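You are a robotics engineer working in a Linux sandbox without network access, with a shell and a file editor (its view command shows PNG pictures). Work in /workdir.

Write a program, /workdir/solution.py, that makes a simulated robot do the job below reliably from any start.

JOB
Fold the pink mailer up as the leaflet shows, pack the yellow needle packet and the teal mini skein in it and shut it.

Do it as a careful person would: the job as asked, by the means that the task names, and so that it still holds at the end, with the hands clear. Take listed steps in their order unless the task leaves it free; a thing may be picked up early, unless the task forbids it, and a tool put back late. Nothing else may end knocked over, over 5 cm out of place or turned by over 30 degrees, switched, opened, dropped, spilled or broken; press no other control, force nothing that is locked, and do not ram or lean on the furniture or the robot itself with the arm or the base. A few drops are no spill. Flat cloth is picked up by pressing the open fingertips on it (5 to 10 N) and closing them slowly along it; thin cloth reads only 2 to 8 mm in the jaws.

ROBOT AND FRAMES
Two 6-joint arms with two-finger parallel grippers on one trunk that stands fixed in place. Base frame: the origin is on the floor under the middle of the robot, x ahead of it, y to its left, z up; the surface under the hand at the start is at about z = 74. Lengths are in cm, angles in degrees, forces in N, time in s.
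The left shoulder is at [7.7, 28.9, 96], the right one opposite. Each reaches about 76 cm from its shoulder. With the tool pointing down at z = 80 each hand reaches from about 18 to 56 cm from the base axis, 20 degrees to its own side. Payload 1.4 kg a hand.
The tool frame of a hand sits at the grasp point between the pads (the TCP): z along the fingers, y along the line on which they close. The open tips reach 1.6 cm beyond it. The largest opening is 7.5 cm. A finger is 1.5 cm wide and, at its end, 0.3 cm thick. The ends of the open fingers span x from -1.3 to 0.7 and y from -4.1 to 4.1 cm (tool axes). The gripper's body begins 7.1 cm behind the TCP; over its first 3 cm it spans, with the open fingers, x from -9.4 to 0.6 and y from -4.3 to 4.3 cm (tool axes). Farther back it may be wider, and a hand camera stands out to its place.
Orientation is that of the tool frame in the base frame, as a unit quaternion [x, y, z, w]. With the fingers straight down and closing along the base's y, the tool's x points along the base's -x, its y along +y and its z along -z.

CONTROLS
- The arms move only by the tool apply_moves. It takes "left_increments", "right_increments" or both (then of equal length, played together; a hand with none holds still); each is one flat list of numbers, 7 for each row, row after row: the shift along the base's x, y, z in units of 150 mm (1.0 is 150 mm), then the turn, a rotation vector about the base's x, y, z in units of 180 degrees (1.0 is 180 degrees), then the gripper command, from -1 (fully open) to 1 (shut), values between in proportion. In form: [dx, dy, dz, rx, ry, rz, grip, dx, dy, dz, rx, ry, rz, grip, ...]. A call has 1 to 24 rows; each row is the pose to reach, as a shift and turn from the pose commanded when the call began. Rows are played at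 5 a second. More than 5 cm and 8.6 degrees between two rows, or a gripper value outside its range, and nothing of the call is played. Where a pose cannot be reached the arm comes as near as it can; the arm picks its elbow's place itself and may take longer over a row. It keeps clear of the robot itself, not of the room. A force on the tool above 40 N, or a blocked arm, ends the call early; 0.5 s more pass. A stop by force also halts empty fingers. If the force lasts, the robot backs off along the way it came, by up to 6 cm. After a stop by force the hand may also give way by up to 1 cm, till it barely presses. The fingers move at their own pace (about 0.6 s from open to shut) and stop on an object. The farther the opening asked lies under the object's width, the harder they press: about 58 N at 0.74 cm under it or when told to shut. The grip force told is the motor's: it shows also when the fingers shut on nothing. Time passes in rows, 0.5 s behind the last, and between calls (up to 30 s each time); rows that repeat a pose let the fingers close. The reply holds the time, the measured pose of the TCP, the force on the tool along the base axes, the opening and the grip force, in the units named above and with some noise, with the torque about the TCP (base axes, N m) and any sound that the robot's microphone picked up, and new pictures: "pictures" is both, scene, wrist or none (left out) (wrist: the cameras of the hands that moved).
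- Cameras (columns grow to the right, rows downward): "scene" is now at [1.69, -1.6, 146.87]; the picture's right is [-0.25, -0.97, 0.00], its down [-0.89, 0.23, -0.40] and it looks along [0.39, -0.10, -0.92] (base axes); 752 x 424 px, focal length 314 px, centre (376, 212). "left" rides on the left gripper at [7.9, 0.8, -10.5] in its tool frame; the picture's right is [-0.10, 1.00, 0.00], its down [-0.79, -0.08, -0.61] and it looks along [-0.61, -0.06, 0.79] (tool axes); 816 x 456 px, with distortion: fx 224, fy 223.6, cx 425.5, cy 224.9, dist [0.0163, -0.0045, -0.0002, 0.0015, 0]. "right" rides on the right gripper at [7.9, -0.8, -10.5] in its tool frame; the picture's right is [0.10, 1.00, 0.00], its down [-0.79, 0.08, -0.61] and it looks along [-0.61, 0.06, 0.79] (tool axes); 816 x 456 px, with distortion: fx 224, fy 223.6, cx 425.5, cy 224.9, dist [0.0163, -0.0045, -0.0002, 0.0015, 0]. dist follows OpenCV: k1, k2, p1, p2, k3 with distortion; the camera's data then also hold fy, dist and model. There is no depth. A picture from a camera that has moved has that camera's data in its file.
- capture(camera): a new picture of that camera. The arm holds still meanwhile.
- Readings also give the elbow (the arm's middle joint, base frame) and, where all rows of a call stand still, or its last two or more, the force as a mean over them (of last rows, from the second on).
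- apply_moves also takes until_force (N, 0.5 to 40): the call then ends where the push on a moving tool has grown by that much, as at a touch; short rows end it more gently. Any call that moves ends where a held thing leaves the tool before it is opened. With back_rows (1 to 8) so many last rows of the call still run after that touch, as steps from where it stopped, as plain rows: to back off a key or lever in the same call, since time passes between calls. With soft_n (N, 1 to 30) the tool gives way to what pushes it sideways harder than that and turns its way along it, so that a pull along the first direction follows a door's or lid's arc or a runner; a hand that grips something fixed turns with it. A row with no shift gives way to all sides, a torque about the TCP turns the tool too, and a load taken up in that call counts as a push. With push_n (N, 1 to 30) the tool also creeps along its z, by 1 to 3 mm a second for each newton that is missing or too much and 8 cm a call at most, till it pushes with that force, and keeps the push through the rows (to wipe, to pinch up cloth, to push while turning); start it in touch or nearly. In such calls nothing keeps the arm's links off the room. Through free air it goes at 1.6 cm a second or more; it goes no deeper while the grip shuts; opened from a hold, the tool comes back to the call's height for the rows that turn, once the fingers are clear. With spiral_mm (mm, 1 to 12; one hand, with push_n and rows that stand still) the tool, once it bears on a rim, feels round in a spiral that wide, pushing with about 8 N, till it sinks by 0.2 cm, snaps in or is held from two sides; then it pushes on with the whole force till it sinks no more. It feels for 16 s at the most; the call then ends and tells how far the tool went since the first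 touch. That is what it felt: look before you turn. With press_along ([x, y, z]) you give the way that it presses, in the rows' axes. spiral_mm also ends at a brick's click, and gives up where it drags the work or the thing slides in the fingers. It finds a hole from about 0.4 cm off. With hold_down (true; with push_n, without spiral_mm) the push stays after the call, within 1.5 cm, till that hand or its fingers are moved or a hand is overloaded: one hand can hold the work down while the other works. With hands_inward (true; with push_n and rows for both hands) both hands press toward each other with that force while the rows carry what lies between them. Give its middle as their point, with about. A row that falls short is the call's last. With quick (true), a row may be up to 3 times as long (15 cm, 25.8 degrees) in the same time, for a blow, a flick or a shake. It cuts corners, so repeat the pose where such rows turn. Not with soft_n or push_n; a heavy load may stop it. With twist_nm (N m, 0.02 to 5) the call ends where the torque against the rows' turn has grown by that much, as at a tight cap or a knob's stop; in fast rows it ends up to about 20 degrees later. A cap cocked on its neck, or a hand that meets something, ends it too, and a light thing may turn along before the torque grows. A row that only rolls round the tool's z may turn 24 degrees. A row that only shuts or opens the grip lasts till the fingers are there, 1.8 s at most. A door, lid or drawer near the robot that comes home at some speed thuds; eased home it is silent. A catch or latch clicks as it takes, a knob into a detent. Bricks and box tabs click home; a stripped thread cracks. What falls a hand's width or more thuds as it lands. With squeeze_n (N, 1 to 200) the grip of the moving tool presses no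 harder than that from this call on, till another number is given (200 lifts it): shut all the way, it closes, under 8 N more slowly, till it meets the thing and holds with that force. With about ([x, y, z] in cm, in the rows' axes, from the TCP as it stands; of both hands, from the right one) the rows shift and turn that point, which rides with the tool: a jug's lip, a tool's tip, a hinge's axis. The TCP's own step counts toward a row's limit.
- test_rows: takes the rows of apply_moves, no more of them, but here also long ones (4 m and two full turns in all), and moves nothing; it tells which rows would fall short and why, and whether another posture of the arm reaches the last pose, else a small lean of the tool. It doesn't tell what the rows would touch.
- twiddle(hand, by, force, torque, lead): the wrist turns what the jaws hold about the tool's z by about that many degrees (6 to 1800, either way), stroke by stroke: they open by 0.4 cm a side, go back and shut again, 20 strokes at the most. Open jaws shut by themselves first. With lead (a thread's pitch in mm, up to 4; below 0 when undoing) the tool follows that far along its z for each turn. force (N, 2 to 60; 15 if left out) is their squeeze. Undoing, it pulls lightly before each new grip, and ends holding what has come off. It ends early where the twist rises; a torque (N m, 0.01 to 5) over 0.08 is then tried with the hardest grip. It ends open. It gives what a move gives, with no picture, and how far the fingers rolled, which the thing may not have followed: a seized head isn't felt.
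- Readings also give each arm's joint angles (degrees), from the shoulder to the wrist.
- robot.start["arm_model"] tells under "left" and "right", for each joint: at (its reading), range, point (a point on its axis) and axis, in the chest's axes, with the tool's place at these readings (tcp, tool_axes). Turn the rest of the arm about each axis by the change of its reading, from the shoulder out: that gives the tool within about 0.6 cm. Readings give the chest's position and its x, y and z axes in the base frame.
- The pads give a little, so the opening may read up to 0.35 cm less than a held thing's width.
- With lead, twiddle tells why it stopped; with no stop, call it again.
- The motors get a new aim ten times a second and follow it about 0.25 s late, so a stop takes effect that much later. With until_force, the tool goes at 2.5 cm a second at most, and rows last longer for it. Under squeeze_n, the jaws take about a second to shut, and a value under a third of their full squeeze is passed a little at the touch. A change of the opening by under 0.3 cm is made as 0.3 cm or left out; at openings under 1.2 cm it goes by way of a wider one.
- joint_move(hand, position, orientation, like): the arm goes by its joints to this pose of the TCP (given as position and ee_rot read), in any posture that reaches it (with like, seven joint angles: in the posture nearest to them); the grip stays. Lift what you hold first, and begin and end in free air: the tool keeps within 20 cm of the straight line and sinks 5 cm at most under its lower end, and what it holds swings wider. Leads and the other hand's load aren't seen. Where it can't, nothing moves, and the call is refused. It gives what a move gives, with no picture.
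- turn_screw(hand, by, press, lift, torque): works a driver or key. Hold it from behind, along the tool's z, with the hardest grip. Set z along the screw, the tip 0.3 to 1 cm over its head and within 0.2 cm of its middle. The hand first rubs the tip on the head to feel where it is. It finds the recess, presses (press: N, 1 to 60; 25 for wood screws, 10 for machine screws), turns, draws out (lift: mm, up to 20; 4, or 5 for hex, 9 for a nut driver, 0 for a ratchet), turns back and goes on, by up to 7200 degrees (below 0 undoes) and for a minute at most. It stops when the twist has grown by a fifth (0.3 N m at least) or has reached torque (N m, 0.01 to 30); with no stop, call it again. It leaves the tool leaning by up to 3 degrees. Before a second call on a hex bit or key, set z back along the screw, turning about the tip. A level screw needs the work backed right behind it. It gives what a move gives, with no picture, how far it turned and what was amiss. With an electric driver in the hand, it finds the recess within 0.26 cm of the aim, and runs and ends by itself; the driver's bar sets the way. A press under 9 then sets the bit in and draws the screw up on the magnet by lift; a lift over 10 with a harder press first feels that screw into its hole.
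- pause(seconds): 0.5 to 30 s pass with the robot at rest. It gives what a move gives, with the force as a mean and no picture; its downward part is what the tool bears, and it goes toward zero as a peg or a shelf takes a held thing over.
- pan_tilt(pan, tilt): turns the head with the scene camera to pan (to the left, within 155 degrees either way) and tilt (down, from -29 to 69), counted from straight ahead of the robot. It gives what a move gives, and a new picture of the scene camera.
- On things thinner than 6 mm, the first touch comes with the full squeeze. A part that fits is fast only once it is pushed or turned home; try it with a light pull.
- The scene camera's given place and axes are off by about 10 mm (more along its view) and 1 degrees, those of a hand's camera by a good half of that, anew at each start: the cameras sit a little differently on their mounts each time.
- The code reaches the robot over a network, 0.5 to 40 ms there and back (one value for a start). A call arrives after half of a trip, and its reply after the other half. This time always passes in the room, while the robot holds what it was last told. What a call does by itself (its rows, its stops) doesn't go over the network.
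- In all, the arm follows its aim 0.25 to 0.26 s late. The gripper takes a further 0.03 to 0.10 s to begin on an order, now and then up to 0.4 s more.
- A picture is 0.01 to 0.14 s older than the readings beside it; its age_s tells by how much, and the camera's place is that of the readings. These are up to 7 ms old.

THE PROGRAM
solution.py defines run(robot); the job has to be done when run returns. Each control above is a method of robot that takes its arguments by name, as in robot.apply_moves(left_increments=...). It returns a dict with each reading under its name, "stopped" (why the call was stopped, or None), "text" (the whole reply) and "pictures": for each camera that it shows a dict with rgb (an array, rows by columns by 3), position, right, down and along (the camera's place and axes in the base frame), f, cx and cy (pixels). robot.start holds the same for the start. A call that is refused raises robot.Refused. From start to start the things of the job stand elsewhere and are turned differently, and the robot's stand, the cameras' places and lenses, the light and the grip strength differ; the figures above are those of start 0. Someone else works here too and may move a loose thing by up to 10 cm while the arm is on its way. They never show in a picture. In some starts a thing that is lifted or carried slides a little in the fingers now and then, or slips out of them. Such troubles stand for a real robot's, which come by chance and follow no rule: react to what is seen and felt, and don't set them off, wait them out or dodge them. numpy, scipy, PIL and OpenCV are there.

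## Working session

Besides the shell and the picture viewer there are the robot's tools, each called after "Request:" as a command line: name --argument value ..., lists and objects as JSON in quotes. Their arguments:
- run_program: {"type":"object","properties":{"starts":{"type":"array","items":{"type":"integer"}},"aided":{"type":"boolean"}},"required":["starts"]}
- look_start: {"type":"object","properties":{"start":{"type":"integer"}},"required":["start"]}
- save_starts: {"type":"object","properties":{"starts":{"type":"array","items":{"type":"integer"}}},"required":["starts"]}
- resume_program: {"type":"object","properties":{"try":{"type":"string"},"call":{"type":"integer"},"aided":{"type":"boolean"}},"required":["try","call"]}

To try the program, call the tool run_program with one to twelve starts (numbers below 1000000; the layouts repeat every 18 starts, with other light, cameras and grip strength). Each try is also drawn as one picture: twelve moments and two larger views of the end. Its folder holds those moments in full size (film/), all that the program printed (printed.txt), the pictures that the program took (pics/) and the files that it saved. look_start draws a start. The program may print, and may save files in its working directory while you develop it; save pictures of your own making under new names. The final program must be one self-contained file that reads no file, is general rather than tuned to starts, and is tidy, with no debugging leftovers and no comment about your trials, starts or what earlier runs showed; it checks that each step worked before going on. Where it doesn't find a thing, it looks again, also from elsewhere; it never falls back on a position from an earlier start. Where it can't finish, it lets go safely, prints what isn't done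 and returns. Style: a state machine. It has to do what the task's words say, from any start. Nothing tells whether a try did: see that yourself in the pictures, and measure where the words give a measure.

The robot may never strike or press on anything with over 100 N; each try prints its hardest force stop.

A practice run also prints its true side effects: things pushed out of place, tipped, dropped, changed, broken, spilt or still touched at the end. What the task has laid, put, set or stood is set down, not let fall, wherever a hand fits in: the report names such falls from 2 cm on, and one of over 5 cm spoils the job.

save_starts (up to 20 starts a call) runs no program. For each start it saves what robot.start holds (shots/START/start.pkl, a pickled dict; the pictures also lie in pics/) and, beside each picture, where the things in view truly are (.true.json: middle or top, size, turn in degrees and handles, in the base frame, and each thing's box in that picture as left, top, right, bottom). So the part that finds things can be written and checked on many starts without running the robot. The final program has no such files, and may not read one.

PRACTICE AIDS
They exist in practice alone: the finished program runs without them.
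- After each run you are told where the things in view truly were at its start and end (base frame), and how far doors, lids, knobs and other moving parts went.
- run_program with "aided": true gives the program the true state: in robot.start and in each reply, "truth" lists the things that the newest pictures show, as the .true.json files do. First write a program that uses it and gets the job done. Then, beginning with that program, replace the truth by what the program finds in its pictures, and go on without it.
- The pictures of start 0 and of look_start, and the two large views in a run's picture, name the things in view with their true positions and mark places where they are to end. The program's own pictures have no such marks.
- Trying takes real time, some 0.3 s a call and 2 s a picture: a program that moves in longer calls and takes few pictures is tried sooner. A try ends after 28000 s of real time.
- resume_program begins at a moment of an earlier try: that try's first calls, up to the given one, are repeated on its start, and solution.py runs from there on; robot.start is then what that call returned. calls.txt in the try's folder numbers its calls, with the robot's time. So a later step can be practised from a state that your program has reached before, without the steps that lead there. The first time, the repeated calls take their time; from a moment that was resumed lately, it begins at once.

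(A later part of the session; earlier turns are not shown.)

```bash
cd /workdir && cat lib1.py lib3.py dev3.py
```

```text
import collections
import copy
import functools
import itertools
import re

import cv2
import numpy as np
from scipy.spatial.transform import Rotation as Rot

# ---------------------------------------------------------------- geometry

TABLE = 74.0
SIGN = {'left': 1, 'right': -1}
OTHER = {'left': 'right', 'right': 'left'}
DOWN = np.diag([-1., 1., -1.])
JOINT_LOW = np.array([-148., -88., 2., -88., 2., -118.])
JOINT_HIGH = np.array([173., 118., 175., 88., 178., 118.])


def turn(axis, degrees):
    """Rotation matrix about x (0), y (1) or z (2)."""
    c, s = np.cos(np.radians(degrees)), np.sin(np.radians(degrees))
    return np.array([[[1, 0, 0], [0, c, -s], [0, s, c]],
                     [[c, 0, s], [0, 1, 0], [-s, 0, c]],
                     [[c, -s, 0], [s, c, 0], [0, 0, 1]]][axis], float)


def spin(vector):
    """Rotation matrix of a rotation vector in degrees."""
    return cv2.Rodrigues(np.radians(np.asarray(vector, float)))[0]


def between(first, second):
    """Rotation vector, in degrees, that takes one orientation to another."""
    return np.degrees(Rot.from_matrix(second @ first.T).as_rotvec())


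def unit(vector):
    vector = np.asarray(vector, float)
    return vector / (np.linalg.norm(vector, axis=-1, keepdims=True) + 1e-12)


def wrap(degrees):
    return (degrees + 180.) % 360. - 180.


def chain(side, q):
    """TCP position and orientation, and each joint's point and axis."""
    s = SIGN[side]
    links = [(2, 0, 0), (0, 0, 26.4), (24.5, 0, 6), (0, 0, -7.4), (0, 0, 0), (-4.4, 0, -16.63)]
    joints = [(2, -s, 0), (1, 1, 0), (1, 1, 90), (1, 1, 90), (0, s, 90), (2, s, 0)]
    p, R, points, axes = np.array([6., 30. * s, 96.]), np.eye(3), [], []
    for angle, link, (axis, sense, zero) in zip(q, links, joints):
        points.append(p)
        axes.append(sense * R[:, axis])
        R = R @ turn(axis, sense * (angle - zero))
        p = p + R @ link
    return p, R @ DOWN, np.array(points), np.array(axes)


def forward(side, q):
    return chain(side, q)[:2]


def inverse(side, p, R):
    """Joint angles for a TCP pose, elbow up; None if it is too far away."""
    s = SIGN[side]
    wrist = p - 4.4 * R[:, 0] - 16.63 * R[:, 2] - [6, 30 * s, 96]
    azimuth = np.degrees(np.arctan2(wrist[1], wrist[0]))
    local = turn(2, -azimuth) @ R
    z = local[:, 2]
    sway = np.degrees(np.arcsin(np.clip(z[1], -1, 1)))
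    pitch = np.arctan2(z[0], z[2]) % (2 * np.pi)
    out = np.hypot(wrist[0], wrist[1]) - 2 - 7.4 * np.sin(pitch)
    up = wrist[2] - 7.4 * np.cos(pitch)
    upper, fore = 26.4, np.hypot(24.5, 6)
    cosine = (out ** 2 + up ** 2 - upper ** 2 - fore ** 2) / (2 * upper * fore)
    if abs(cosine) > 1:
        return None
    bend = np.arccos(cosine)
    shoulder = np.degrees(np.arctan2(out, up) - np.arctan2(fore * np.sin(bend), upper + fore * cosine))
    elbow = np.degrees(bend + np.arctan2(6, 24.5))
    rest = (turn(1, np.degrees(pitch) - 180) @ turn(0, sway)).T @ local @ DOWN
    roll = np.degrees(np.arctan2(rest[1, 0], rest[0, 0]))
    return np.array([-s * azimuth, shoulder, elbow, np.degrees(pitch) - shoulder - elbow, 90 + s * sway, s * roll])


def joint_margin(q):
    return -99. if q is None else float(np.min(np.r_[q - JOINT_LOW, JOINT_HIGH - q]))


# ---------------------------------------------------------------- the mailer
# Mailer frame: u to the right, v toward the lid, z up from the table, origin under the middle of the base.

CARD = 0.29


def mirrored(outline):
    return [(-u, v) for u, v in outline[::-1]]


def cut_blank():
    """Panels as name: (parent, point on the crease, direction away from the crease, outline)."""
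    panels = {}
    for name, parent, crease, away, half in (
            ('base', None, 0, 1, [(9.33, -5.9), (9.33, 5.9)]),
            ('front', 'base', -5.9, -1, [(.45, -11.15), (.95, -11.6), (1.1, -12.16), (9, -12.16), (9, -5.9)]),
            ('back', 'base', 5.9, 1, [(9, 5.9), (9, 12.21)]),
            ('lid', 'back', 12.21, 1, [(8.2, 12.21), (8.2, 23.64)]),
            ('flap', 'lid', 23.64, 1, [(7.9, 23.64), (7.65, 27.8), (7.1, 28.85), (6.1, 29.3)])):
        panels[name] = (parent, (0, crease), (0, away), half + mirrored(half))
    ear = [(9, 6.2), (14.15, 6.2), (14.55, 6.6), (14.55, 10.4), (12, 11.8), (9, 11.95)]
    wing = [(8.2, 12.4), (10, 13), (11.5, 14.05), (12.7, 15.5), (13.68, 17.35), (13.68, 20.9), (8.2, 23.05)]
    for side, s in (('right', 1), ('left', -1)):
        for name, parent, crease, outline in (
                ('front ear', 'front', 9, [(u, -v) for u, v in ear[::-1]]),
                ('back ear', 'back', 9, ear),
                ('outer', 'base', 9.33, [(9.33, -6), (15.63, -6), (15.63, 6), (9.33, 6)]),
                ('top', side + ' outer', 15.63, [(15.63, -5.6), (16.33, -5.6), (16.33, 5.6), (15.63, 5.6)]),
                ('inner', side + ' top', 16.33, [(16.33, -5.6), (22.4, -5.3), (22.4, 5.3), (16.33, 5.6)]),
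                ('wing', 'lid', 8.2, wing)):
            panels[side + ' ' + name] = (parent, (s * crease, 0), (s, 0), outline if s > 0 else mirrored(outline))
    return panels


PANELS = cut_blank()
PANEL = {name: i for i, name in enumerate(PANELS)}
OUTLINES = [np.c_[outline, np.zeros(len(outline))] for _, _, _, outline in PANELS.values()]


def fold(angles):
    """Each panel's rotation and shift from the flat blank's coordinates to the mailer frame."""
    turns, shifts = [np.eye(3)], [np.array([0, 0, CARD / 2])]
    for angle, (parent, crease, (x, y), _) in zip(np.radians(angles[1:]), list(PANELS.values())[1:]):
        c, s = np.cos(angle), np.sin(angle)
        R = np.array([[c * x * x + y * y, 0, -s * x], [0, c * y * y + x * x, -s * y], [s * x, s * y, c]])
        point, k = np.array([*crease, 0.]), PANEL[parent]
        turns.append(turns[k] @ R)
        shifts.append(shifts[k] + turns[k] @ (point - R @ point))
    return np.array(turns), np.array(shifts)


def panel_corners(angles):
    """Each panel's outline in the mailer frame."""
    return [outline @ R.T + shift for outline, R, shift in zip(OUTLINES, *fold(angles))]


def sample_outlines(spacing=0.6):
    rows = []
    for i, (_, _, _, outline) in enumerate(PANELS.values()):
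        corners = np.array(outline, float)
        for a, b in zip(corners, np.roll(corners, -1, 0)):
            count, along = max(1, int(np.linalg.norm(b - a) / spacing)), unit(b - a)
            rows += [(i, *(a + (b - a) * (j + .5) / count), 0, along[1], -along[0], 0) for j in range(count)]
    rows = np.array(rows)
    return rows[:, 0].astype(int), rows[:, 1:4], rows[:, 4:7]


def raster_panels():
    masks = np.zeros((len(PANELS), 500, 500), np.uint8)
    for mask, (_, _, _, outline) in zip(masks, PANELS.values()):
        cv2.fillPoly(mask, [np.round((np.array(outline) + [25, 15]) * 160).astype(np.int32)], 1, shift=4)
    return masks > 0


def find_cut_edges():
    """Which outline points lie on a cut edge rather than on a crease."""
    joined = np.zeros((len(PANELS), len(PANELS)), bool)
    for i, (parent, *_) in enumerate(list(PANELS.values())[1:], 1):
        joined[i, PANEL[parent]] = joined[PANEL[parent], i] = True
    u, v = np.round(((RIM_POINT + .2 * RIM_NORMAL)[:, :2] + [25, 15]) * 10).astype(int).T
    return ~np.any(PANEL_MASKS[:, v, u] & joined[:, RIM_PANEL], 0)


RIM_PANEL, RIM_POINT, RIM_NORMAL = sample_outlines()
PANEL_MASKS = raster_panels()
RIM_CUT = find_cut_edges()


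def cast(eye, points, turns, shifts):
    """Where the ray from the eye through each point meets each panel (1: at the point, inf: nowhere)."""
    start = np.einsum('pij,pi->pj', turns, eye - shifts)
    ray = (points - eye) @ turns
    t = -start[:, None, 2] / np.where(abs(ray[..., 2]) < 1e-9, 1e-9, ray[..., 2])
    cell = np.clip(np.round((start[:, None, :2] + t[..., None] * ray[..., :2] + [25, 15]) * 10), 0, 499).astype(int)
    inside = PANEL_MASKS[np.arange(len(turns))[:, None], cell[..., 1], cell[..., 0]]
    return np.where(inside & (t > 0), t, np.inf)


def rim_points(eye, angles, which=slice(None)):
    """Outline points on the faces toward the eye and in mid-card, their outward normals, the faces' normals."""
    turns, shifts = fold(angles)
    R = turns[RIM_PANEL[which]]
    middle = np.einsum('nij,nj->ni', R, RIM_POINT[which]) + shifts[RIM_PANEL[which]]
    face = R[:, :, 2] * np.sign(np.sum((eye - middle) * R[:, :, 2], 1))[:, None]
    return middle + face * CARD / 2, middle, np.einsum('nij,nj->ni', R, RIM_NORMAL[which]), face

from lib2 import *

# ---------------------------------------------------------------- moving

TIP = np.array([0.1, 0., 1.6])
HAND_CORNERS = np.array([[x, y, z] for x, z in ((.6, -6.3), (-9.4, -6.3), (-9.4, -9.5), (10.4, -10.4), (10.4, -13.3))
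                         for y in ((-1.5, 1.5) if x > 1 else (-4.3, 4.3))])
FRICTION = np.array([.06, .3, .3, .65, .55, .8])
STIFFNESS = np.array([240., 380., 380., 15., 15., 13.])


class Trouble(Exception):
    """A step of the job cannot be done as planned."""


def attitude(yaw=0., inward=0., ahead=0.):
    """The right hand's orientation in the mailer frame: turned about itself (0: camera to the front,
    90: camera outward), then with the tips leaning inward, then with the tips leaning toward the lid."""
    return turn(0, ahead) @ turn(1, inward) @ turn(2, 90 + yaw) @ DOWN


def fingertip(finger, width):
    """The end of the right hand's inner (1) or outer (-1) finger, in the tool frame."""
    return TIP + [0, finger * (width / 2 + .15), 0]


def clears_stand(side, q):
    """Whether the hand keeps off the robot's own stand at these joint readings."""
    p, R = forward(side, q)
    x, _, z = (p + HAND_CORNERS @ R.T).T
    return np.all((x > 17) | (z > 89.5))


class Pose:
    """A true pose of the TCP in the base frame, the opening, and the force that a point of the hand shall exert."""

    def __init__(self, p, R, width=None, force=None, tip=TIP):
        self.p, self.R, self.width, self.tip = np.array(p, float), R, width, tip
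        self.force = np.zeros(3) if force is None else np.array(force, float)

    def toward(self, other, part):
        return Pose(self.p + part * (other.p - self.p), spin(part * between(self.R, other.R)) @ self.R,
                    self.width + part * (other.width - self.width), self.force + part * (other.force - self.force),
                    self.tip + part * (other.tip - self.tip))

    def moved(self, shift=(0, 0, 0), width=None, force=None):
        return Pose(self.p + shift, self.R, width, force, self.tip)


class Arm:
    """What one arm was last told, and how its joints' friction is being made up for."""

    def __init__(self, side, reading):
        self.sent = read_pose(reading, side)
        self.joints = inverse(side, *self.sent)
        self.lead, self.in_step = np.zeros(6), True
        self.aim = Pose(*self.sent, reading[side + '_grip_width'])


class Rig:
    """The robot, driven in true poses: readings and commands pass through the belief's calibration."""

    def __init__(self, robot):
        self.robot, self.reading, self.belief = robot, robot.start, Belief()
        self.arms, self.gains, self.swaying = {side: Arm(side, robot.start) for side in SIGN}, {}, False

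    def call(self, control, **arguments):
        try:
            reply = getattr(self.robot, control)(**arguments)
        except self.robot.Refused as refusal:
            raise Trouble(str(refusal)) from refusal
        if 'left_position' in reply:
            self.reading = reply
        self.swaying = control in ('apply_moves', 'joint_move')
        return reply

    def view(self, camera):
        if self.swaying:
            self.wait(1.5)
        picture = self.call('capture', camera=camera)['pictures'][camera]
        if camera not in self.gains:
            self.gains[camera] = white_balance(picture['rgb'])
        return View(camera, picture, self.reading, self.gains[camera])

    def wait(self, seconds):
        self.call('pause', seconds=seconds)

    def joints_read(self, side):
        q = inverse(side, *read_pose(self.reading, side))
        return np.delete(self.reading[side + '_joint angles'], 2) if q is None else q

    def joints_for(self, side, pose):
        q = inverse(side, pose.p - self.belief.x[Belief.SHIFT[side]], pose.R)
        return None if q is None else q - self.belief.x[Belief.OFFSETS[side]]

    def pose_at(self, side, q):
        p, R = forward(side, q + self.belief.x[Belief.OFFSETS[side]])
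        return Pose(p + self.belief.x[Belief.SHIFT[side]], R)

    def pose(self, side):
        return self.pose_at(side, self.joints_read(side))

    def on(self, side, point, R, width=None, force=(0, 0, 0), tip=TIP):
        """The pose that puts a hand's tip on a point of the mailer frame; for the left hand all is mirrored."""
        origin, frame = self.belief.frame()
        frame, mirror = frame * [-SIGN[side], 1, 1], np.array([1, -SIGN[side], 1])
        return Pose(origin + frame @ (point - R @ tip), frame @ R * mirror, width, frame @ force, tip * mirror)

    def joints_near(self, side, pose):
        """Joint angles for the pose, leant about its tip as little as it takes to stay in reach and off the stand."""
        axes = unit(np.cross(pose.p - [6, 30 * SIGN[side], 0], [0, 0, 1])), np.array([0, 1., 0])
        for lean, axis in itertools.product(np.arange(0, 16, .5), axes):
            R = spin(lean * axis) @ pose.R
            q = self.joints_for(side, Pose(pose.p + (pose.R - R) @ pose.tip, R))
            if q is not None and q[2] > 32 and clears_stand(side, q):
                return q
        raise Trouble(f'the {side} arm cannot reach {np.round(pose.p)}')

    def command(self, side, pose):
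        """The pose to send so that the arm gets to this true pose in spite of friction, and exerts its force."""
        arm, q = self.arms[side], self.joints_near(side, pose)
        if pose.force[2] > -8:
            arm.lead = np.clip(arm.lead + 8 * (q - arm.joints), -FRICTION, FRICTION)
        arm.joints, arm.aim = q, pose
        p, R, points, axes = chain(side, q)
        torque = np.cross(axes, p + R @ pose.tip - points) @ pose.force / 100
        q = q + arm.lead + np.degrees(torque / STIFFNESS)
        return forward(side, np.clip(q, JOINT_LOW + .5, JOINT_HIGH - .5))

    def move(self, step=3., squeeze=None, carrying=False, **paths):
        """Plays the hands' lists of poses together, at so many cm a row."""
        paths = {side: path if isinstance(path, list) else [path] for side, path in paths.items()}
        rows = []
        for k in range(max(map(len, paths.values()))):
            legs, count = {}, 1
            for side, path in paths.items():
                start, goal = self.arms[side].aim, path[min(k, len(path) - 1)]
                goal = Pose(goal.p, goal.R, start.width if goal.width is None else goal.width, goal.force, goal.tip)
                legs[side] = start, goal
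                count = max(count, np.linalg.norm(goal.p - start.p) / step, abs(goal.width - start.width) / (2 * step),
                            np.linalg.norm(goal.force - start.force) / min(3., 6. * step),
                            np.linalg.norm(between(start.R, goal.R)) / min(7., 6. * step),
                            abs(self.joints_near(side, goal) - self.arms[side].joints)[2] / (3.3 * step))
            count = int(np.ceil(count - 1e-6))
            for j in range(1, count + 1):
                poses = {side: start.toward(goal, j / count) for side, (start, goal) in legs.items()}
                rows.append({side: Pose(*self.command(side, pose), pose.width) for side, pose in poses.items()})
        self.play(rows, squeeze, carrying)

    def short_rows(self, rows, gently):
        """The rows, with more between them where a step would be too long."""
        last, short = {side: Pose(*self.arms[side].sent, row.width) for side, row in rows[0].items()}, []
        for row in rows:
            shift, angle = (.25, 1.2) if gently and not short else (4.8, 8.4)
            count = int(max(max(np.linalg.norm(row[s].p - last[s].p) / shift,
                                np.linalg.norm(between(last[s].R, row[s].R)) / angle) for s in row)) + 1
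            short += [{s: last[s].toward(row[s], j / count) for s in row} for j in range(1, count + 1)]
            last = row
        return short

    def play(self, rows, squeeze, carrying):
        """Sends the rows. Card that slides out from between the fingers ends a call, but not the move."""
        stops, stopped = 0, None
        while rows:
            rows, arguments = self.short_rows(rows, bool(stopped)), {'squeeze_n': squeeze} if squeeze else {}
            batch, rows = rows[:24], rows[24:]
            for side in batch[0]:
                p, R = self.arms[side].sent
                arguments[side + '_increments'] = [
                    float(value) for row in batch for value in
                    (*(row[side].p - p) / 15, *between(R, row[side].R) / 180, np.clip(1 - row[side].width / 3.75, -1, 1))]
            reply = self.call('apply_moves', **arguments)
            stopped = reply['stopped'] or ''.join(re.findall('.*out of reach.*', reply['text']))
            for side, row in batch[-1].items():
                self.arms[side].sent = row.p, row.R
            if stopped:
                for arm in self.arms.values():
                    arm.in_step = False
                stops, slid, number = stops + 1, 'left the tool' in stopped, re.search(r'row (\d+)', stopped)
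                if carrying or not slid or stops > 8:
                    for side in SIGN:
                        self.forget_command(side)
                    raise Trouble(stopped)
                holding = {side: Pose(*arm.sent, arm.aim.width) for side, arm in self.arms.items()}
                rows = [{**holding, **row} for row in batch[int(number[1]) - 1 if number else 0:] + rows]
                for side, arm in self.arms.items():
                    arm.sent = read_pose(self.reading, side)

    def forget_command(self, side):
        """Takes up the arm where it stands, after a move that ended early."""
        arm, width = self.arms[side], self.arms[side].aim.width
        arm.sent, arm.joints, arm.aim = read_pose(self.reading, side), self.joints_read(side), self.pose(side)
        arm.lead, arm.aim.width = np.zeros(6), width

    def get_in_step(self, side):
        """After a stop the robot's own command is not known exactly: tells it anew, in free air."""
        arm = self.arms[side]
        if not arm.in_step:
            p, R = arm.sent
            self.call('joint_move', hand=side, position=p.tolist(), orientation=Rot.from_matrix(R).as_quat().tolist(),
                      like=list(self.reading[side + '_joint angles']))
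            arm.in_step = True

    def miss(self, side):
        now, aim = self.pose(side), self.arms[side].aim
        return now.p + now.R @ TIP - aim.p - aim.R @ TIP
from job import *
import pickle, time, sys, copy, traceback
np.set_printoptions(precision=1,suppress=True,linewidth=200)
def short(n): return n.replace('pink mailer ','').replace(' wall','').replace('lid wing','wing').replace('tuck ','')
AB={n:(''.join(w[0] for w in n.split()).upper() if ' ' in n else n) for n in PANELS}
CFG=dict(fix=True,load=None,until=None,tries=9,split=None,live=None)
class Done(Exception): pass
class DevJob(Job):
    def __init__(s,robot):
        super().__init__(robot); s.n=0; s.truth={}; s.log=[]; s.shots=[]; s.looks=[]; s.state=None; s.note(robot.start); s.out=open('log.txt','w'); s.rows=[]
    def note(s,r):
        for t in r.get('truth') or []: s.truth[short(t['name'])]=dict(t,n=s.n)
    def tang(s): return np.array([s.truth.get(n,{}).get('now',0.) for n in PANELS])
    def fresh(s): return np.array([s.truth.get(n,{}).get('n',-9)>=s.n-2 for n in PANELS])
    def tpose(s): m=s.truth.get('pink mailer'); return np.array([*m['centre'][:2],m['yaw']]) if m else np.zeros(3)
    def say(s,*a): print(*a,file=s.out,flush=True)
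    def command(s,side,pose):
        s.rows.append((side,pose.p,pose.R,pose.width)); return super().command(side,pose)
    def play(s,rows,squeeze,carrying):
        n=int(CFG['split']) if CFG['split'] and len(rows)>12 else len(rows)
        for k in range(0,len(rows),n): super().play(rows[k:k+n],squeeze,carrying)
    def call(s,control,**a):
        r=super().call(control,**a); s.n+=1; s.note(r); f=sys._getframe(1)
        while f.f_code.co_name in('play','move','wait','view','call','attempt'): f=f.f_back
        tag=f'{f.f_code.co_name}:{f.f_lineno-f.f_code.co_firstlineno}'
        if control=='capture':
            pic=r['pictures'][a['camera']]; s.shots.append(dict(n=s.n,tag=tag,camera=a['camera'],pic={k:v for k,v in pic.items() if k!='rgb'},key=int(np.asarray(pic['rgb'])[::7,::7].sum()),reading={k:v for k,v in s.reading.items() if k.startswith(('left','right'))},tpose=s.tpose(),tang=s.tang(),fresh=s.fresh(),x=s.belief.x.copy(),items={k:t for k,t in s.truth.items() if 'skein' in k or 'packet' in k})); return r
        o,F=s.belief.frame(); A=s.tang(); last=s.log[-1]['ang'] if s.log else 0*A; hs=[h for h in SIGN if h+'_increments' in a]; w=[]
        for h in hs:
            P=s.pose(h); aim=s.arms[h].aim; w.append(f"{h[0].upper()}{F.T@(P.p+P.R@aim.tip-o)} e{F.T@(P.p+P.R@aim.tip-aim.p-aim.R@aim.tip)} f{(F.T@r[h+'_force']).round().astype(int)} w{r[h+'_grip_width']:.1f}")
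        m=s.truth.get('pink mailer',{}); moved=not s.log or abs(s.tpose()-s.log[-1]['pose']).max()>.25 or m.get('tilt')
        extra=[l[:70] for l in r['text'].split('\n') if l and 'allow a turn' not in l and not l.startswith(('stops so far','left_','right_','time_s','chest','head pan','scene'))]
        if tag.startswith(('press_tabs','bear:')):
            h=s.state[1]; extra.append('tab'+str(np.round(side_wall_point([A[PANEL[h+' '+k]] for k in('outer','top','inner')],6.34)[0][[0,2]]*100).astype(int)))
        if tag.startswith('bend_wing'):
            h=s.state[1]; P=s.pose(h); t=P.p+P.R@(fingertip(1,r[h+'_grip_width'])*[1,-SIGN[h],1]); tp=s.tpose(); t=turn(2,tp[2]).T@(t-[*tp[:2],TABLE]); Rr,sh=fold(A); k=PANEL['lid']; t=Rr[k].T@(t-sh[k])
            extra.append('r%.1f a%.0f s%.1f'%(np.hypot(abs(t[0])-8.2,t[2]),np.degrees(np.arctan2(t[2],abs(t[0])-8.2)),t[1]-12.21))
        for l in r['text'].split('\n'):
            if 'leant' in l or 'out of reach' in l: s.say('  !',s.n,tag,l)
        if not(control=='pause' and a['seconds']<1.6): s.say(re.sub(r' +',' ',f" {s.n} {tag} {' '.join(w)} {(str(s.tpose())+(' t%d'%m['tilt'] if m.get('tilt') else '')) if moved else ''} "+' '.join(f'{AB[n]}={A[i]:.0f}' for n,i in PANEL.items() if abs(A[i]-last[i])>=1)+' '+' | '.join(extra)).replace('[ ','['))
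        s.log.append(dict(n=s.n,tag=tag,state=s.state,pose=s.tpose(),ang=A,frame=(o,F),rows=s.rows,hands={h:(s.pose(h).p,s.pose(h).R,s.reading[h+'_grip_width']) for h in SIGN})); s.rows=[]
        return r
    def compare(s,kind):
        B=s.belief; e=B.x[B.POSE][[0,1,5]]-s.tpose(); e[2]=wrap(e[2]); A=s.tang(); d=(B.x[B.ANGLES]-A)*s.fresh()
        if not s.truth: s.say(' ',kind,B.x[B.POSE][[0,1,5]],' '.join(f'{AB[n]}={B.angle(n):.0f}' for n in PANELS if abs(B.angle(n))>1),s.items); return
        lim=np.array([25 if 'ear' in n or 'top' in n or 'inner' in n else 5 for n in PANELS]); bad=np.hypot(*e[:2])>1.5 or abs(e[2])>4 or np.any(abs(d)>lim)
        it=''
        for n,p in s.items.items():
            t=[t for k,t in s.truth.items() if n in k]
            if t and kind=='review':
                ei=p[:3]-[*t[0]['centre'][:2],t[0]['yaw']]; ei[2]=wrap(2*ei[2])/2
                if abs(ei/[2,2,20]).max()>1 or n in s.astray: it+=f' {n}{ei} p{p[3]:.0f}/{t[0].get("tilt",0)}'
        s.say(re.sub(r' +',' ',f"  {'BAD ' if bad else ''}{kind} err{e} "+' '.join(f'{AB[n]}={B.angle(n):.0f}/{A[i]:.0f}' for n,i in PANEL.items() if abs(d[i])>=2.5 and B.spread(n)>.1)+it))
        if bad and CFG['fix']:
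            if np.hypot(*e[:2])>1.5 or abs(e[2])>4: B.place(*s.tpose(),.5,1)
            for n,i in PANEL.items():
                if abs(d[i])>lim[i]: B.expect(n,A[i],2)
    def record(s,kind,f):
        d=dict(kind=kind,state=s.state,x=s.belief.x.copy(),cov=s.belief.cov.copy(),outcomes=s.outcomes,first=len(s.shots),locked=set(s.locked),items=dict(s.items)); s.looks.append(d); t=time.process_time()
        try: f()
        finally: d.update(last=len(s.shots),after=s.belief.x.copy(),cpu=time.process_time()-t,gains=s.gains)
        s.compare(kind)
    def review(s): s.record('review',super().review)
    def glance(s,side):
        s.record('glance',lambda:Job.glance(s,side))
        if CFG['live']: s.call('capture',camera='scene')
    def calibrate(s): s.record('calibrate',super().calibrate); s.say('  offsets',s.belief.x[:12],'flat',s.flat_x,'near',s.near_edge)
    def step(s,state):
        s.state=state; s.tries[state]-=1; s.save(); s.tries[state]+=1
        if state[0]==CFG['until'] or s.tries[state]>int(CFG['tries']) and state[0] not in('align','search'): raise Done
        s.say(f'== {s.n}',*state,s.tpose(),' '.join(f'{AB[n]}={a:.0f}' for n,a in zip(PANELS,s.tang()) if abs(a)>=1 and not(abs(a-90)<5 and n.split()[0] in s.locked and 'wing' not in n)),f"t={s.reading['time_s']:.0f}")
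        super().step(state)
    def save(s):
        d={k:v for k,v in s.__dict__.items() if k not in('robot','reading','out','log','shots','looks','rows','belief','arms')}
        pickle.dump((d,s.belief.x,s.belief.cov,{h:(a.sent,a.joints,a.lead,(a.aim.p,a.aim.R,a.aim.width,a.aim.force)) for h,a in s.arms.items()}),open(f'ck{s.n}.pkl','wb'))
    def load(s,path):
        d,s.belief.x,s.belief.cov,arms=pickle.load(open(path,'rb')); t=s.truth; s.__dict__.update(d); s.truth.update(t); s.tries=collections.Counter(s.tries); s.items={k:np.append(p,0)[:4] for k,p in s.items.items()}
        for h,t in arms.items(): a=s.arms[h]; a.sent,a.joints,a.lead=t[:3]; a.aim=Pose(*t[3])
def run(robot):
    global print
    g=DevJob(robot); import builtins
    def print(*a,**k):
        if 'file' in k: return builtins.print(*a,**k)
        builtins.print(*[str(x)[:100] for x in a],file=g.out,flush=True); builtins.print(*[str(x)[:90] for x in a])
    if CFG['load']: g.load(CFG['load'])
    try: g.run()
    except Done: pass
    except Exception: print('CRASH',traceback.format_exc()[-600:]); g.say(traceback.format_exc())
    g.say('== end',g.n,g.tpose(),' '.join(f'{AB[n]}={a:.0f}' for n,a in zip(PANELS,g.tang())),f"t={g.reading['time_s']:.0f} cpu={time.process_time():.0f}")
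    pickle.dump(dict(log=g.log,shots=g.shots,looks=g.looks),open('data.pkl','wb'))
```

```bash
cd /workdir && cat lib2.py
```

```text
from lib1 import *

# ---------------------------------------------------------------- seeing

CAMERA_AT = {side: np.array([7.9, 0.8 * s, -10.45]) for side, s in SIGN.items()}
FINGER_ENDS = np.array([[0.55, 3.93, 1.6], [0.55, -3.93, 1.6]])
TABLE_TINT = np.array([.14, 0., .16])
ITEMS = {'skein': np.array([8.4, 3.3, 3.3]), 'packet': np.array([8.5, 2.4, 1.7])}
PLAN_X, PLAN_Y = np.meshgrid(np.arange(0, 90, .5), np.arange(-70, 70, .5), indexing='ij')


def pick(image, pixels):
    pixels = np.atleast_2d(pixels).astype('f4')
    flat = pixels.reshape(len(pixels), -1, 2)
    values = cv2.remap(image, flat[..., 0], flat[..., 1], cv2.INTER_LINEAR, borderMode=cv2.BORDER_REPLICATE)
    return values.reshape(pixels.shape[:-1] + image.shape[2:])


def read_pose(reading, side):
    return np.array(reading[side + '_position'], float), Rot.from_quat(reading[side + '_ee_rot']).as_matrix()


def white_balance(rgb):
    """Channel gains that give the table, the bluest large surface in view, its usual tint."""
    pixels = cv2.resize(np.asarray(rgb), None, fx=.125, fy=.125, interpolation=cv2.INTER_AREA).reshape(-1, 3) + 1.
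    pixels = pixels[pixels.min(1) > .45 * np.quantile(pixels[:, 1], .8)]
    tint = np.log(pixels / pixels[:, 1:2])
    lilac = tint[:, 2] + .3 * tint[:, 0]
    mode = tint[np.argsort(lilac)[int(.95 * len(lilac))]]
    for _ in range(6):
        mode = np.median(tint[abs(tint - mode).max(1) < .06], 0)
    return np.exp(TABLE_TINT - mode).astype('f4')


def climb(score, x, units, steps=(4, 2, 1, .5)):
    """Pattern search: moves x by multiples of the rows of units for as long as the score grows."""
    best = score(x)
    for step in steps:
        for _ in range(6):
            before = best
            for move in units * step:
                for trial in (x + move, x - move):
                    value = score(trial)
                    if value > best:
                        best, x = value, trial
                        break
            if best == before:
                break
    return best, x


class View:
    """One picture, with its lens, the readings that go with it, and its pixels sorted by colour."""

    def __init__(self, camera, picture, reading, gains):
        self.camera, self.rgb = camera, np.asarray(picture['rgb'])
        self.position = np.array(picture['position'], float)
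        self.axes = Rot.from_matrix(np.c_[picture['right'], picture['down'], picture['along']]).as_matrix()
        self.focal = np.array([picture['f'], picture.get('fy', picture['f'])], float)
        self.centre = np.array([picture['cx'], picture['cy']], float)
        self.dist = np.array(picture.get('dist', np.zeros(5)), float)
        self.joints = {side: inverse(side, *read_pose(reading, side)) for side in SIGN}
        self.widths = {side: reading[side + '_grip_width'] for side in SIGN}
        if camera in SIGN:
            self.mount = read_pose(reading, camera)[1].T @ self.axes
        self.smooth = cv2.GaussianBlur(self.rgb.astype('f4') * gains, (0, 0), 0.7)
        red, green, blue = cv2.split(self.smooth)
        self.pink = red - 1.05 * blue - np.maximum(green - blue, 0)
        self.redness = np.log((red + 4) / (green + 4))
        red, green, blue = cv2.split(cv2.GaussianBlur(self.smooth, (0, 0), 0.8) + 1)
        warm, cool, lit = np.log(red / green), np.log(blue / green), np.maximum(red, green) > 22
        self.colours = {'card': lit & (warm > .25) & (cool > -.16) & (warm - cool > .2),
                        'table': lit & (warm > .05) & (warm < .27) & (cool > .085) & (cool < .28),
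                        'skein': lit & (warm < -.3) & (cool > -.3) & (cool < .15),
                        'packet': lit & (warm > .08) & (warm < .4) & (cool < -.4)}
        self.evidence, self.screened = {}, 0

    def project(self, points, eye, axes):
        local = (points - eye) @ axes
        depth = np.maximum(local[..., 2], 1e-3)
        x, y = np.clip(local[..., 0] / depth, -2.6, 2.6), np.clip(local[..., 1] / depth, -2.6, 2.6)
        k1, k2, p1, p2, k3 = self.dist
        r = x * x + y * y
        gain = 1 + r * (k1 + r * (k2 + r * k3))
        bent = [x * gain + 2 * p1 * x * y + p2 * (r + 2 * x * x), y * gain + p1 * (r + 2 * y * y) + 2 * p2 * x * y]
        return np.stack(bent, -1) * self.focal + self.centre

    def sees(self, points, eye, axes, border=4):
        local, pixels = (points - eye) @ axes, self.project(points, eye, axes)
        size = np.array(self.rgb.shape[1::-1])
        ahead = (local[..., 2] > 2) & (np.linalg.norm(local[..., :2], axis=-1) < 2.4 * local[..., 2])
        return ahead & np.all((pixels > border) & (pixels < size - 1 - border), -1)

    def silhouette(self, polygons, eye, axes):
        """The mask, at half size, that these polygons in space cover."""
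        pixels = self.project(np.concatenate(polygons), eye, axes)
        pixels = np.round((pixels - .5) * 4).astype(np.int32)
        mask, first = np.zeros(np.array(self.rgb.shape[:2]) // 2, np.uint8), 0
        for polygon in polygons:
            cv2.fillPoly(mask, [pixels[first:first + len(polygon)]], 1, shift=3)
            first += len(polygon)
        return mask

    def support(self, colour, polygons, eye, axes, middle):
        """How well a thing of this shape covers its colour and spares the background, in square cm."""
        if colour not in self.evidence:
            against = self.colours['table'] | self.colours['card']
            weight = np.where(self.colours[colour], 1, np.where(against, -1, -.4 * (self.smooth[..., 1] > 70)))
            weight = cv2.resize(weight.astype('f4'), None, fx=.5, fy=.5, interpolation=cv2.INTER_AREA)
            self.evidence[colour] = np.where(self.screened, np.maximum(weight, 0), weight)
        mask = self.silhouette(polygons, eye, axes)
        covered = cv2.mean(self.evidence[colour], mask)[0] * cv2.countNonZero(mask)
        return covered * (2 * np.linalg.norm(middle - eye) / self.focal[0]) ** 2

    def plan(self, mask, eye, axes, height=0.):
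        """A mask as seen from straight above, on the grid PLAN_X, PLAN_Y, if all lay this high over the table."""
        points = np.stack([PLAN_X, PLAN_Y, np.full(PLAN_X.shape, TABLE + height)], -1)
        return pick(mask.astype('f4'), self.project(points, eye, axes)) * self.sees(points, eye, axes, 1)


def item_frame(name, place):
    """The middle and the axes of an item that lies or leans at x, y, yaw, pitch."""
    R = turn(2, place[2]) @ turn(1, -place[3])
    return np.array([place[0], place[1], TABLE + abs(R[2]) @ ITEMS[name] / 2]), R


def item_faces(name, place):
    """Polygons that together cover the item: a box's faces, or a barrel's sections."""
    if name == 'skein':
        section = np.array([(x, r * s, 0) for s in (1, -1) for x, r in ((-1, .6), (-.4, 1), (.4, 1), (1, .6))[::s]])
        faces = [section @ turn(0, angle) for angle in range(0, 180, 30)]
    else:
        ring = np.array([[-1, -1], [1, -1], [1, 1], [-1, 1]])
        faces = [np.insert(ring, axis, sign, 1) for axis in range(3) for sign in (-1, 1)]
    middle, R = item_frame(name, place)
    return [middle + (face * ITEMS[name] / 2) @ R.T for face in faces]


def item_support(name, place, sights):
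    faces = item_faces(name, place)
    return sum(view.support(name, faces, eye, axes, faces[0][0]) for view, eye, axes in sights)


def find_item(name, sights, pitch=0):
    """The item's place from (view, eye, axes) triples, lying flat or leaning by about pitch; None if none shows it."""
    places, height = [], item_frame(name, (0, 0, 0, pitch))[0][2] - TABLE
    for view, eye, axes in sights:
        plan = view.plan(view.colours[name], eye, axes, height)
        peak = np.unravel_index(cv2.GaussianBlur(plan, (0, 0), 5).argmax(), plan.shape)
        blob = (plan > .5) & (np.hypot(PLAN_X - PLAN_X[peak], PLAN_Y - PLAN_Y[peak]) < 9)
        if blob.sum() > 1.3 * ITEMS[name][0] * ITEMS[name][1]:
            places += [np.array([PLAN_X[blob].mean(), PLAN_Y[blob].mean(), yaw, pitch])
                       for yaw in range(-90, 270 if pitch else 90, 15)]

    def score(place):
        return item_support(name, place, sights)

    return climb(score, max(places, key=score), np.diag([.2, .2, 2., 2.])[:4 if pitch else 3])[1] if places else None


def best_offset(score, response, steps):
    """Where along each line the response peaks, nearest to where the score is highest."""
    row, k = np.arange(len(score)), np.clip(score.argmax(1), 1, len(steps) - 2)
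    for _ in range(3):
        k = k + (response[row, k + 1] > response[row, k]) - 1 * (response[row, k - 1] > response[row, k])
        k = np.clip(k, 1, len(steps) - 2)
    a, b, c = response[row, k - 1], response[row, k], response[row, k + 1]
    return steps[k] + .5 * np.clip((a - c) / (2 * np.minimum(a - 2 * b + c, -1e-6)), -1, 1)


def seek_border(view, pixels, normal, scale, reach):
    """Along each normal, the nearest place where pink gives way to a lit background; and whether there is one."""
    steps = np.arange(-reach - 3, reach + 3.1, .5)
    line = pixels[:, None] + steps[None, :, None] * normal[:, None]
    pink, red = pick(view.pink, line), pick(view.smooth, line)[:, :-12, 0]
    drop, inside, outside, steps = pink[:, 4:-8] - pink[:, 8:-4], pink[:, :-12], pink[:, 12:], steps[6:-6]
    edge = (inside > .18 * red) & (outside < .5 * inside) & (inside > 12)
    score = np.where(edge, drop / np.maximum(inside, 10), 0) * np.exp(-.5 * (steps / reach) ** 2)
    found = pixels + best_offset(score, drop, steps)[:, None] * normal
    blue = pick(view.smooth, found[:, None] + np.c_[0 * scale - 3, 4 + .5 * scale][..., None] * normal[:, None])[..., 2]
    return found, (score.max(1) > .25) & (blue[:, 1] > .85 * blue[:, 0])


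def seek_cut(view, pixels, normal, scale, reach):
    """Along each normal, the nearest pale line with pink on both sides; and whether there is one."""
    steps, along = np.arange(-reach, reach + .1, .5), normal[:, ::-1] * [1, -1] * scale[:, None]
    line, aside = pixels[:, None] + steps[None, :, None] * normal[:, None], (normal.T * (2 + .2 * scale)).T[:, None]
    first, middle, second = (np.mean([pick(view.redness, line + k * aside + shift * along[:, None])
                                      for shift in (-.3, -.15, 0, .15, .3)], 0) for k in (-1, 0, 1))
    around = np.minimum(first, second)
    score = np.where(around > .26, 1 - middle / np.maximum(around, .26), 0) * np.exp(-.5 * (steps / reach) ** 2)
    return pixels + best_offset(score, -middle, steps)[:, None] * normal, score.max(1) > .2


def match_outline(view, eye, axes, angles, reach):
    """Pairs outline points with edges in the picture: rim indices, which are cut faces, pixels, normals."""
    points, middle, outward, face = rim_points(eye, angles)
    folded, sight, rows = fold(angles), unit(eye - middle), []
    free = np.isinf(cast(eye, middle + .45 * outward, *folded)).all(0)
    bare = RIM_CUT & (np.sum(sight * outward, 1) > .3) & (cast(eye, middle + .15 * outward, *folded).min(0) > .99)
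    for cut, where, wanted, seek in ((False, points, free, seek_border), (True, middle, bare & ~free, seek_cut)):
        i = np.flatnonzero(wanted & view.sees(where, eye, axes))
        if len(i):
            pixels = view.project(where[i], eye, axes)
            along = view.project(where[i] + .05 * np.cross(face[i], outward[i]), eye, axes) - pixels
            normal = unit(np.c_[along[:, 1], -along[:, 0]])
            normal[np.sum(normal * (view.project(where[i] + .05 * outward[i], eye, axes) - pixels), 1) < 0] *= -1
            found, keep = seek(view, pixels, normal, view.focal[0] / ((where[i] - eye) @ axes)[:, 2], reach)
            rows += list(np.c_[i, np.full(len(i), cut), found, normal][keep])
    rows = np.reshape(rows, (-1, 6))
    return rows[:, 0].astype(int), rows[:, 1:2] > 0, rows[:, 2:4], rows[:, 4:]


def find_finger_ends(views):
    """Pixels of the two open fingers' ends: they stay dark while the background changes between views."""
    view = views[0]
    bright = np.sort([v.rgb.mean(2) for v in views], 0)[round(.8 * (len(views) - 1))].astype('f4')
    ends = []
    for guess in view.project(FINGER_ENDS, CAMERA_AT[view.camera], view.mount):
        x, y = guess.astype(int) - 30
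        patch = cv2.resize(bright[y:y + 80, x:x + 60], None, fx=4, fy=4, interpolation=cv2.INTER_CUBIC)
        level = cv2.threshold(np.clip(patch, 0, 255).astype('u1'), 0, 1, cv2.THRESH_OTSU)[0]
        for _ in range(2):
            labels = cv2.connectedComponents((patch < level).astype('u1'))[1]
            rows, columns = np.nonzero(labels == np.bincount(labels[-1][labels[-1] > 0], minlength=2).argmax())
            top = rows.min()
            middle = columns[rows < top + 10].mean()
            above = patch[max(top - 24, 0):max(top - 12, 1), max(int(middle) - 10, 0):int(middle) + 10]
            level = (np.median(patch[rows, columns][rows < top + 60]) + np.median(above)) / 2
        ends.append([x + (middle + .5) / 4 - .5, y + top / 4 - .5])
    return np.array(ends)


class Belief:
    """Kalman estimate of the arms' joint offsets, the cameras' mounts, and the mailer's pose and fold angles."""

    OFFSETS = {'left': slice(0, 6), 'right': slice(6, 12)}
    MOUNT = {'left': slice(12, 18), 'right': slice(18, 24), 'scene': slice(24, 30)}
    SHIFT = {'left': slice(30, 33), 'right': slice(33, 36)}
    POSE, ANGLES = slice(36, 42), slice(42, 42 + len(PANELS))
    BACKLASH = np.array([.1, .12, .1, .15, .2, .3])

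    def __init__(self):
        self.x = np.zeros(self.ANGLES.stop)
        self.x[self.POSE] = [40, 0, TABLE, 0, 0, -90]
        spread = ([1.2, 1, 1, 3, 3, 3] * 2 + [.5] * 12 + [1, 1, 1.5, 1, 1, 1]
                  + [.5] * 6 + [20, 20, .05, .05, .05, 90] + [.02] * len(PANELS))
        link = np.eye(len(self.x))
        for side, s in SIGN.items():
            p, _, points, axes = chain(side, inverse(side, np.array([35, 10 * s, 85.]), DOWN))
            link[self.SHIFT[side], self.OFFSETS[side]] = -np.radians(np.cross(axes, p - points)).T
        self.cov = link @ np.diag(np.square(spread)) @ link.T

    def reset(self, k, value, spread):
        self.x[k], self.cov[k, :], self.cov[:, k] = value, 0, 0
        self.cov[k, k] = spread ** 2

    def expect(self, panel, angle, spread):
        self.reset(self.ANGLES.start + PANEL[panel], angle, spread)

    def place(self, x, y, yaw, spread, spread_yaw):
        for k, value, s in ((0, x, spread), (1, y, spread), (5, yaw, spread_yaw)):
            self.reset(self.POSE.start + k, value, s)

    def loosen(self, spread, spread_yaw):
        for k, s in ((0, spread), (1, spread), (5, spread_yaw)):
            self.cov[self.POSE.start + k, self.POSE.start + k] += s ** 2

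    def unsettle(self, spread):
        """Allows for a small change in the panels that have been bent and are not locked."""
        for k in range(self.ANGLES.start, self.ANGLES.stop):
            if self.cov[k, k] > .01:
                self.cov[k, k] += spread ** 2

    def angle(self, panel):
        return self.x[self.ANGLES][PANEL[panel]]

    def spread(self, panel):
        return np.sqrt(np.diag(self.cov)[self.ANGLES][PANEL[panel]])

    def frame(self, x=None):
        pose = (self.x if x is None else x)[self.POSE]
        return pose[:3].copy(), spin([pose[3], pose[4], 0]) @ turn(2, pose[5])

    def camera(self, view, x=None, lash=np.zeros(6)):
        """The camera's true place and axes in the base frame."""
        x = self.x if x is None else x
        mount = x[self.MOUNT[view.camera]]
        if view.camera == 'scene':
            return view.position + view.axes @ (mount[:3] + .1 * lash[:3]), view.axes @ spin(mount[3:] + .1 * lash[3:])
        p, R = forward(view.camera, view.joints[view.camera] + x[self.OFFSETS[view.camera]] + lash)
        p = p + x[self.SHIFT[view.camera]]
        return p + R @ (CAMERA_AT[view.camera] + mount[:3]), R @ spin(mount[3:]) @ view.mount

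    def eye(self, view, x=None, lash=np.zeros(6)):
        """The camera's place and axes in the mailer frame."""
        (origin, frame), (p, R) = self.frame(x), self.camera(view, x, lash)
        return frame.T @ (p - origin), frame.T @ R

    def learn_finger_ends(self, views):
        view, seen = views[0], find_finger_ends(views).ravel()
        k = self.MOUNT[view.camera]

        def predict(mount):
            return view.project(FINGER_ENDS, CAMERA_AT[view.camera] + mount[:3], spin(mount[3:]) @ view.mount).ravel()

        x = self.x.copy()
        for _ in range(3):
            slope = np.zeros((4, len(x)))
            slope[:, k] = np.array([(predict(x[k] + 1e-3 * e) - predict(x[k])) / 1e-3 for e in np.eye(6)]).T
            gain = self.cov @ slope.T @ np.linalg.inv(slope @ self.cov @ slope.T + .6 ** 2 * np.eye(4))
            x = self.x + gain @ (seen - predict(x[k]) + slope @ (x - self.x))
        self.x, self.cov = x, self.cov - gain @ slope @ self.cov

    def linearise(self, view, x, lash, i, cut, found, normal):
        """Distances of the matched edges from the predicted outline, and their slopes over state and backlash."""
        eye, axes = self.eye(view, x, lash)
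        angles = x[self.ANGLES]

        def outline(angles):
            return np.where(cut, *rim_points(eye, angles, i)[1::-1])

        def miss(points, eye, axes):
            return np.sum((view.project(points, eye, axes) - found) * normal, 1)

        points = outline(angles)
        error, full = miss(points, eye, axes), np.r_[x, lash]
        slope = np.zeros((len(i), len(full)))
        used = np.r_[self.MOUNT[view.camera], self.POSE, len(x):len(full)]
        if view.camera in SIGN:
            used = np.r_[used, self.OFFSETS[view.camera], self.SHIFT[view.camera]]
        for k, step in zip(used, 1e-3 * np.eye(len(full))[used]):
            moved = full + step
            slope[:, k] = (miss(points, *self.eye(view, moved[:-6], moved[-6:])) - error) / 1e-3
        for k in np.flatnonzero(np.diag(self.cov)[self.ANGLES] > .01):
            bent = outline(angles + 1e-2 * np.eye(len(angles))[k])
            slope[:, self.ANGLES.start + k] = np.clip((miss(bent, eye, axes) - error) / 1e-2, -20, 20)
        return error, slope

    def fit(self, views, reaches, start=None):
        """Fits the outline in the views: state, covariance, and the number of edge points that agree."""
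        n = len(self.x)
        prior = np.diag(np.r_[np.zeros(n), np.tile(self.BACKLASH ** -2, len(views))])
        prior[:n, :n] = np.linalg.inv(self.cov)
        mean = np.r_[self.x, np.zeros(6 * len(views))]
        state = mean.copy()
        if start is not None:
            state[:n] = start
        for reach in reaches:
            slots = [np.r_[:n, n + 6 * j:n + 6 * j + 6] for j in range(len(views))]
            matches = [match_outline(view, *self.eye(view, state[:n], state[slot[n:]]), state[self.ANGLES], reach)
                       for view, slot in zip(views, slots)]
            scale = max(.6, reach / 4)
            for _ in range(2):
                info, pull, agree = prior.copy(), prior @ (state - mean), 0
                for view, slot, match in zip(views, slots, matches):
                    if len(match[0]):
                        error, slope = self.linearise(view, state[:n], state[slot[n:]], *match)
                        weight = (1 + (error / scale) ** 2) ** -2 / (2 * scale) ** 2
                        info[np.ix_(slot, slot)] += slope.T @ (slope * weight[:, None])
                        pull[slot] += slope.T @ (weight * error)
                        agree += int(np.sum(abs(error) < 1.2))
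                state = state - np.linalg.solve(info, pull)
        return state[:n], np.linalg.inv(info)[:n, :n], agree

    def update(self, views, reaches=(8, 5, 3, 3), start=None):
        for side in SIGN:
            for block, spread in ((self.SHIFT[side], .04), (self.OFFSETS[side], .03)):
                self.cov[block, block] += spread ** 2 * np.eye(block.stop - block.start)
        self.x, self.cov, agree = self.fit(views, reaches, start)
        return agree

    def polygons(self, x=None):
        """The panels' outlines in the base frame."""
        origin, frame = self.frame(x)
        return [origin + corners @ frame.T for corners in panel_corners((self.x if x is None else x)[self.ANGLES])]

    def sight(self, view):
        """The view with its camera's place and axes; notes where walls that face the camera screen the tray's floor."""
        (eye, axes), (origin, frame), polygons = self.camera(view), self.frame(), self.polygons()
        u, v, _ = (eye - origin) @ frame
        facing = {'front': v < -6, 'right outer': u > 9, 'right top': u > 9, 'left outer': u < -9, 'left top': u < -9}
        walls = [polygons[PANEL[panel]] for panel in facing if facing[panel] and self.angle(panel) > 60]
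        view.screened = view.silhouette(walls, eye, axes) if walls else 0
        return view, eye, axes

    def misfit(self, view, x=None):
        """The share of the mailer's silhouette that shows table, or that card next to it sticks out by."""
        mask = view.silhouette(self.polygons(x), *self.camera(view, x))
        inner, outer, around = (cv2.morphologyEx(mask, kind, np.ones((size, size), 'u1')) > 0 for kind, size in
                                ((cv2.MORPH_ERODE, 3), (cv2.MORPH_DILATE, 3), (cv2.MORPH_DILATE, 13)))
        table, card = (view.colours[colour][:2 * len(mask):2, :2 * len(mask.T):2] for colour in ('table', 'card'))
        if np.sum(card & inner) < .1 * inner.sum():
            return 1.
        return (np.sum(table & inner) + np.sum(card & around & ~outer)) / max(inner.sum(), 1)

    def locate(self, view):
        """Searches the whole table for the mailer as it is thought to be folded."""
        eye, axes = self.camera(view)
        seen = view.plan(view.colours['card'], eye, axes) - view.plan(view.colours['table'], eye, axes)
        seen = cv2.copyMakeBorder(seen, 50, 50, 50, 50, cv2.BORDER_CONSTANT)
        trial, best = self.x.copy(), (-np.inf,)
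        trial[self.POSE][:2] = 40, 0
        for yaw in range(-180, 180, 5):
            trial[self.POSE][5] = yaw
            mask = cv2.resize(view.silhouette(self.polygons(trial), eye, axes), None, fx=2, fy=2)
            _, value, _, (column, row) = cv2.minMaxLoc(cv2.matchTemplate(seen, view.plan(mask, eye, axes), cv2.TM_CCORR))
            best = max(best, (value, 40 + (row - 50) / 2, (column - 50) / 2, wrap(yaw + 90) - 90))
        self.place(*best[1:], 1, 3)

    def aim_cameras(self, views):
        """The estimate moved, within its spread, to where the silhouettes in these views fit best."""
        def sights(x):
            return [self.eye(view, x) for view in views]

        now = sights(self.x)
        slope = np.array([np.concatenate([np.r_[moved[0] - eye, 20 * np.radians(between(axes, moved[1]))]
                                          for (eye, axes), moved in zip(now, sights(self.x + step))])
                          for step in 1e-3 * np.eye(len(self.x))]).T / 1e-3
        variance, directions = np.linalg.eigh(slope @ self.cov @ slope.T)
        units = (self.cov @ slope.T @ directions[:, -9:] / np.sqrt(variance[-9:])).T[::-1]

        def score(z):
            x = self.x + z @ units
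            polygons, middle = self.polygons(x), self.frame(x)[0]
            return sum(view.support('card', polygons, *self.camera(view, x), middle) for view in views) - z @ z

        return self.x + climb(score, np.zeros(len(units)), np.eye(len(units)), (1, .5, .25, .12))[1] @ units

    def calibrate(self, views):
        """Learns a hand's and its camera's errors from its views of the flat blank; tells whether all then fit."""
        self.learn_finger_ends(views)
        return self.update(views, (12, 8, 5, 3, 3), self.aim_cameras(views)) > 80 * len(views)

    def fit_silhouette(self, views, outcome):
        """Takes on an outcome (panel: angle) and adjusts it and the pose to the views; tells how well it fits."""
        cameras, middle = [self.camera(view) for view in views], self.frame()[0]
        expected, free = self.x.copy(), [self.ANGLES.start + PANEL[panel] for panel in outcome]
        expected[free] = list(outcome.values())

        def score(x):
            polygons = self.polygons(x)
            return (sum(view.support('card', polygons, *camera, middle) for view, camera in zip(views, cameras))
                    - .15 * np.sum(abs(x - expected)[free]))

        units = np.eye(len(expected))[[*(self.POSE.start + np.array([0, 1, 5])), *free]]
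        value, x = climb(score, expected, units * np.c_[[.25, .25, 1] + [3] * len(free)])
        self.place(*x[self.POSE][[0, 1, 5]], .5, 1.5)
        for panel in outcome:
            self.expect(panel, x[self.ANGLES][PANEL[panel]], 4)
        return value

    def choose(self, views, outcomes):
        """Takes on the outcome that silhouettes and edges bear out best."""
        trials = [copy.deepcopy(self) for _ in outcomes]
        values = np.array([trial.fit_silhouette(views, outcome) for trial, outcome in zip(trials, outcomes)])
        for k in np.flatnonzero(values > values.max() - 60):
            values[k] += trials[k].update(views, (12, 8, 5, 3, 3))
        self.x, self.cov = trials[values.argmax()].x, trials[values.argmax()].cov
```

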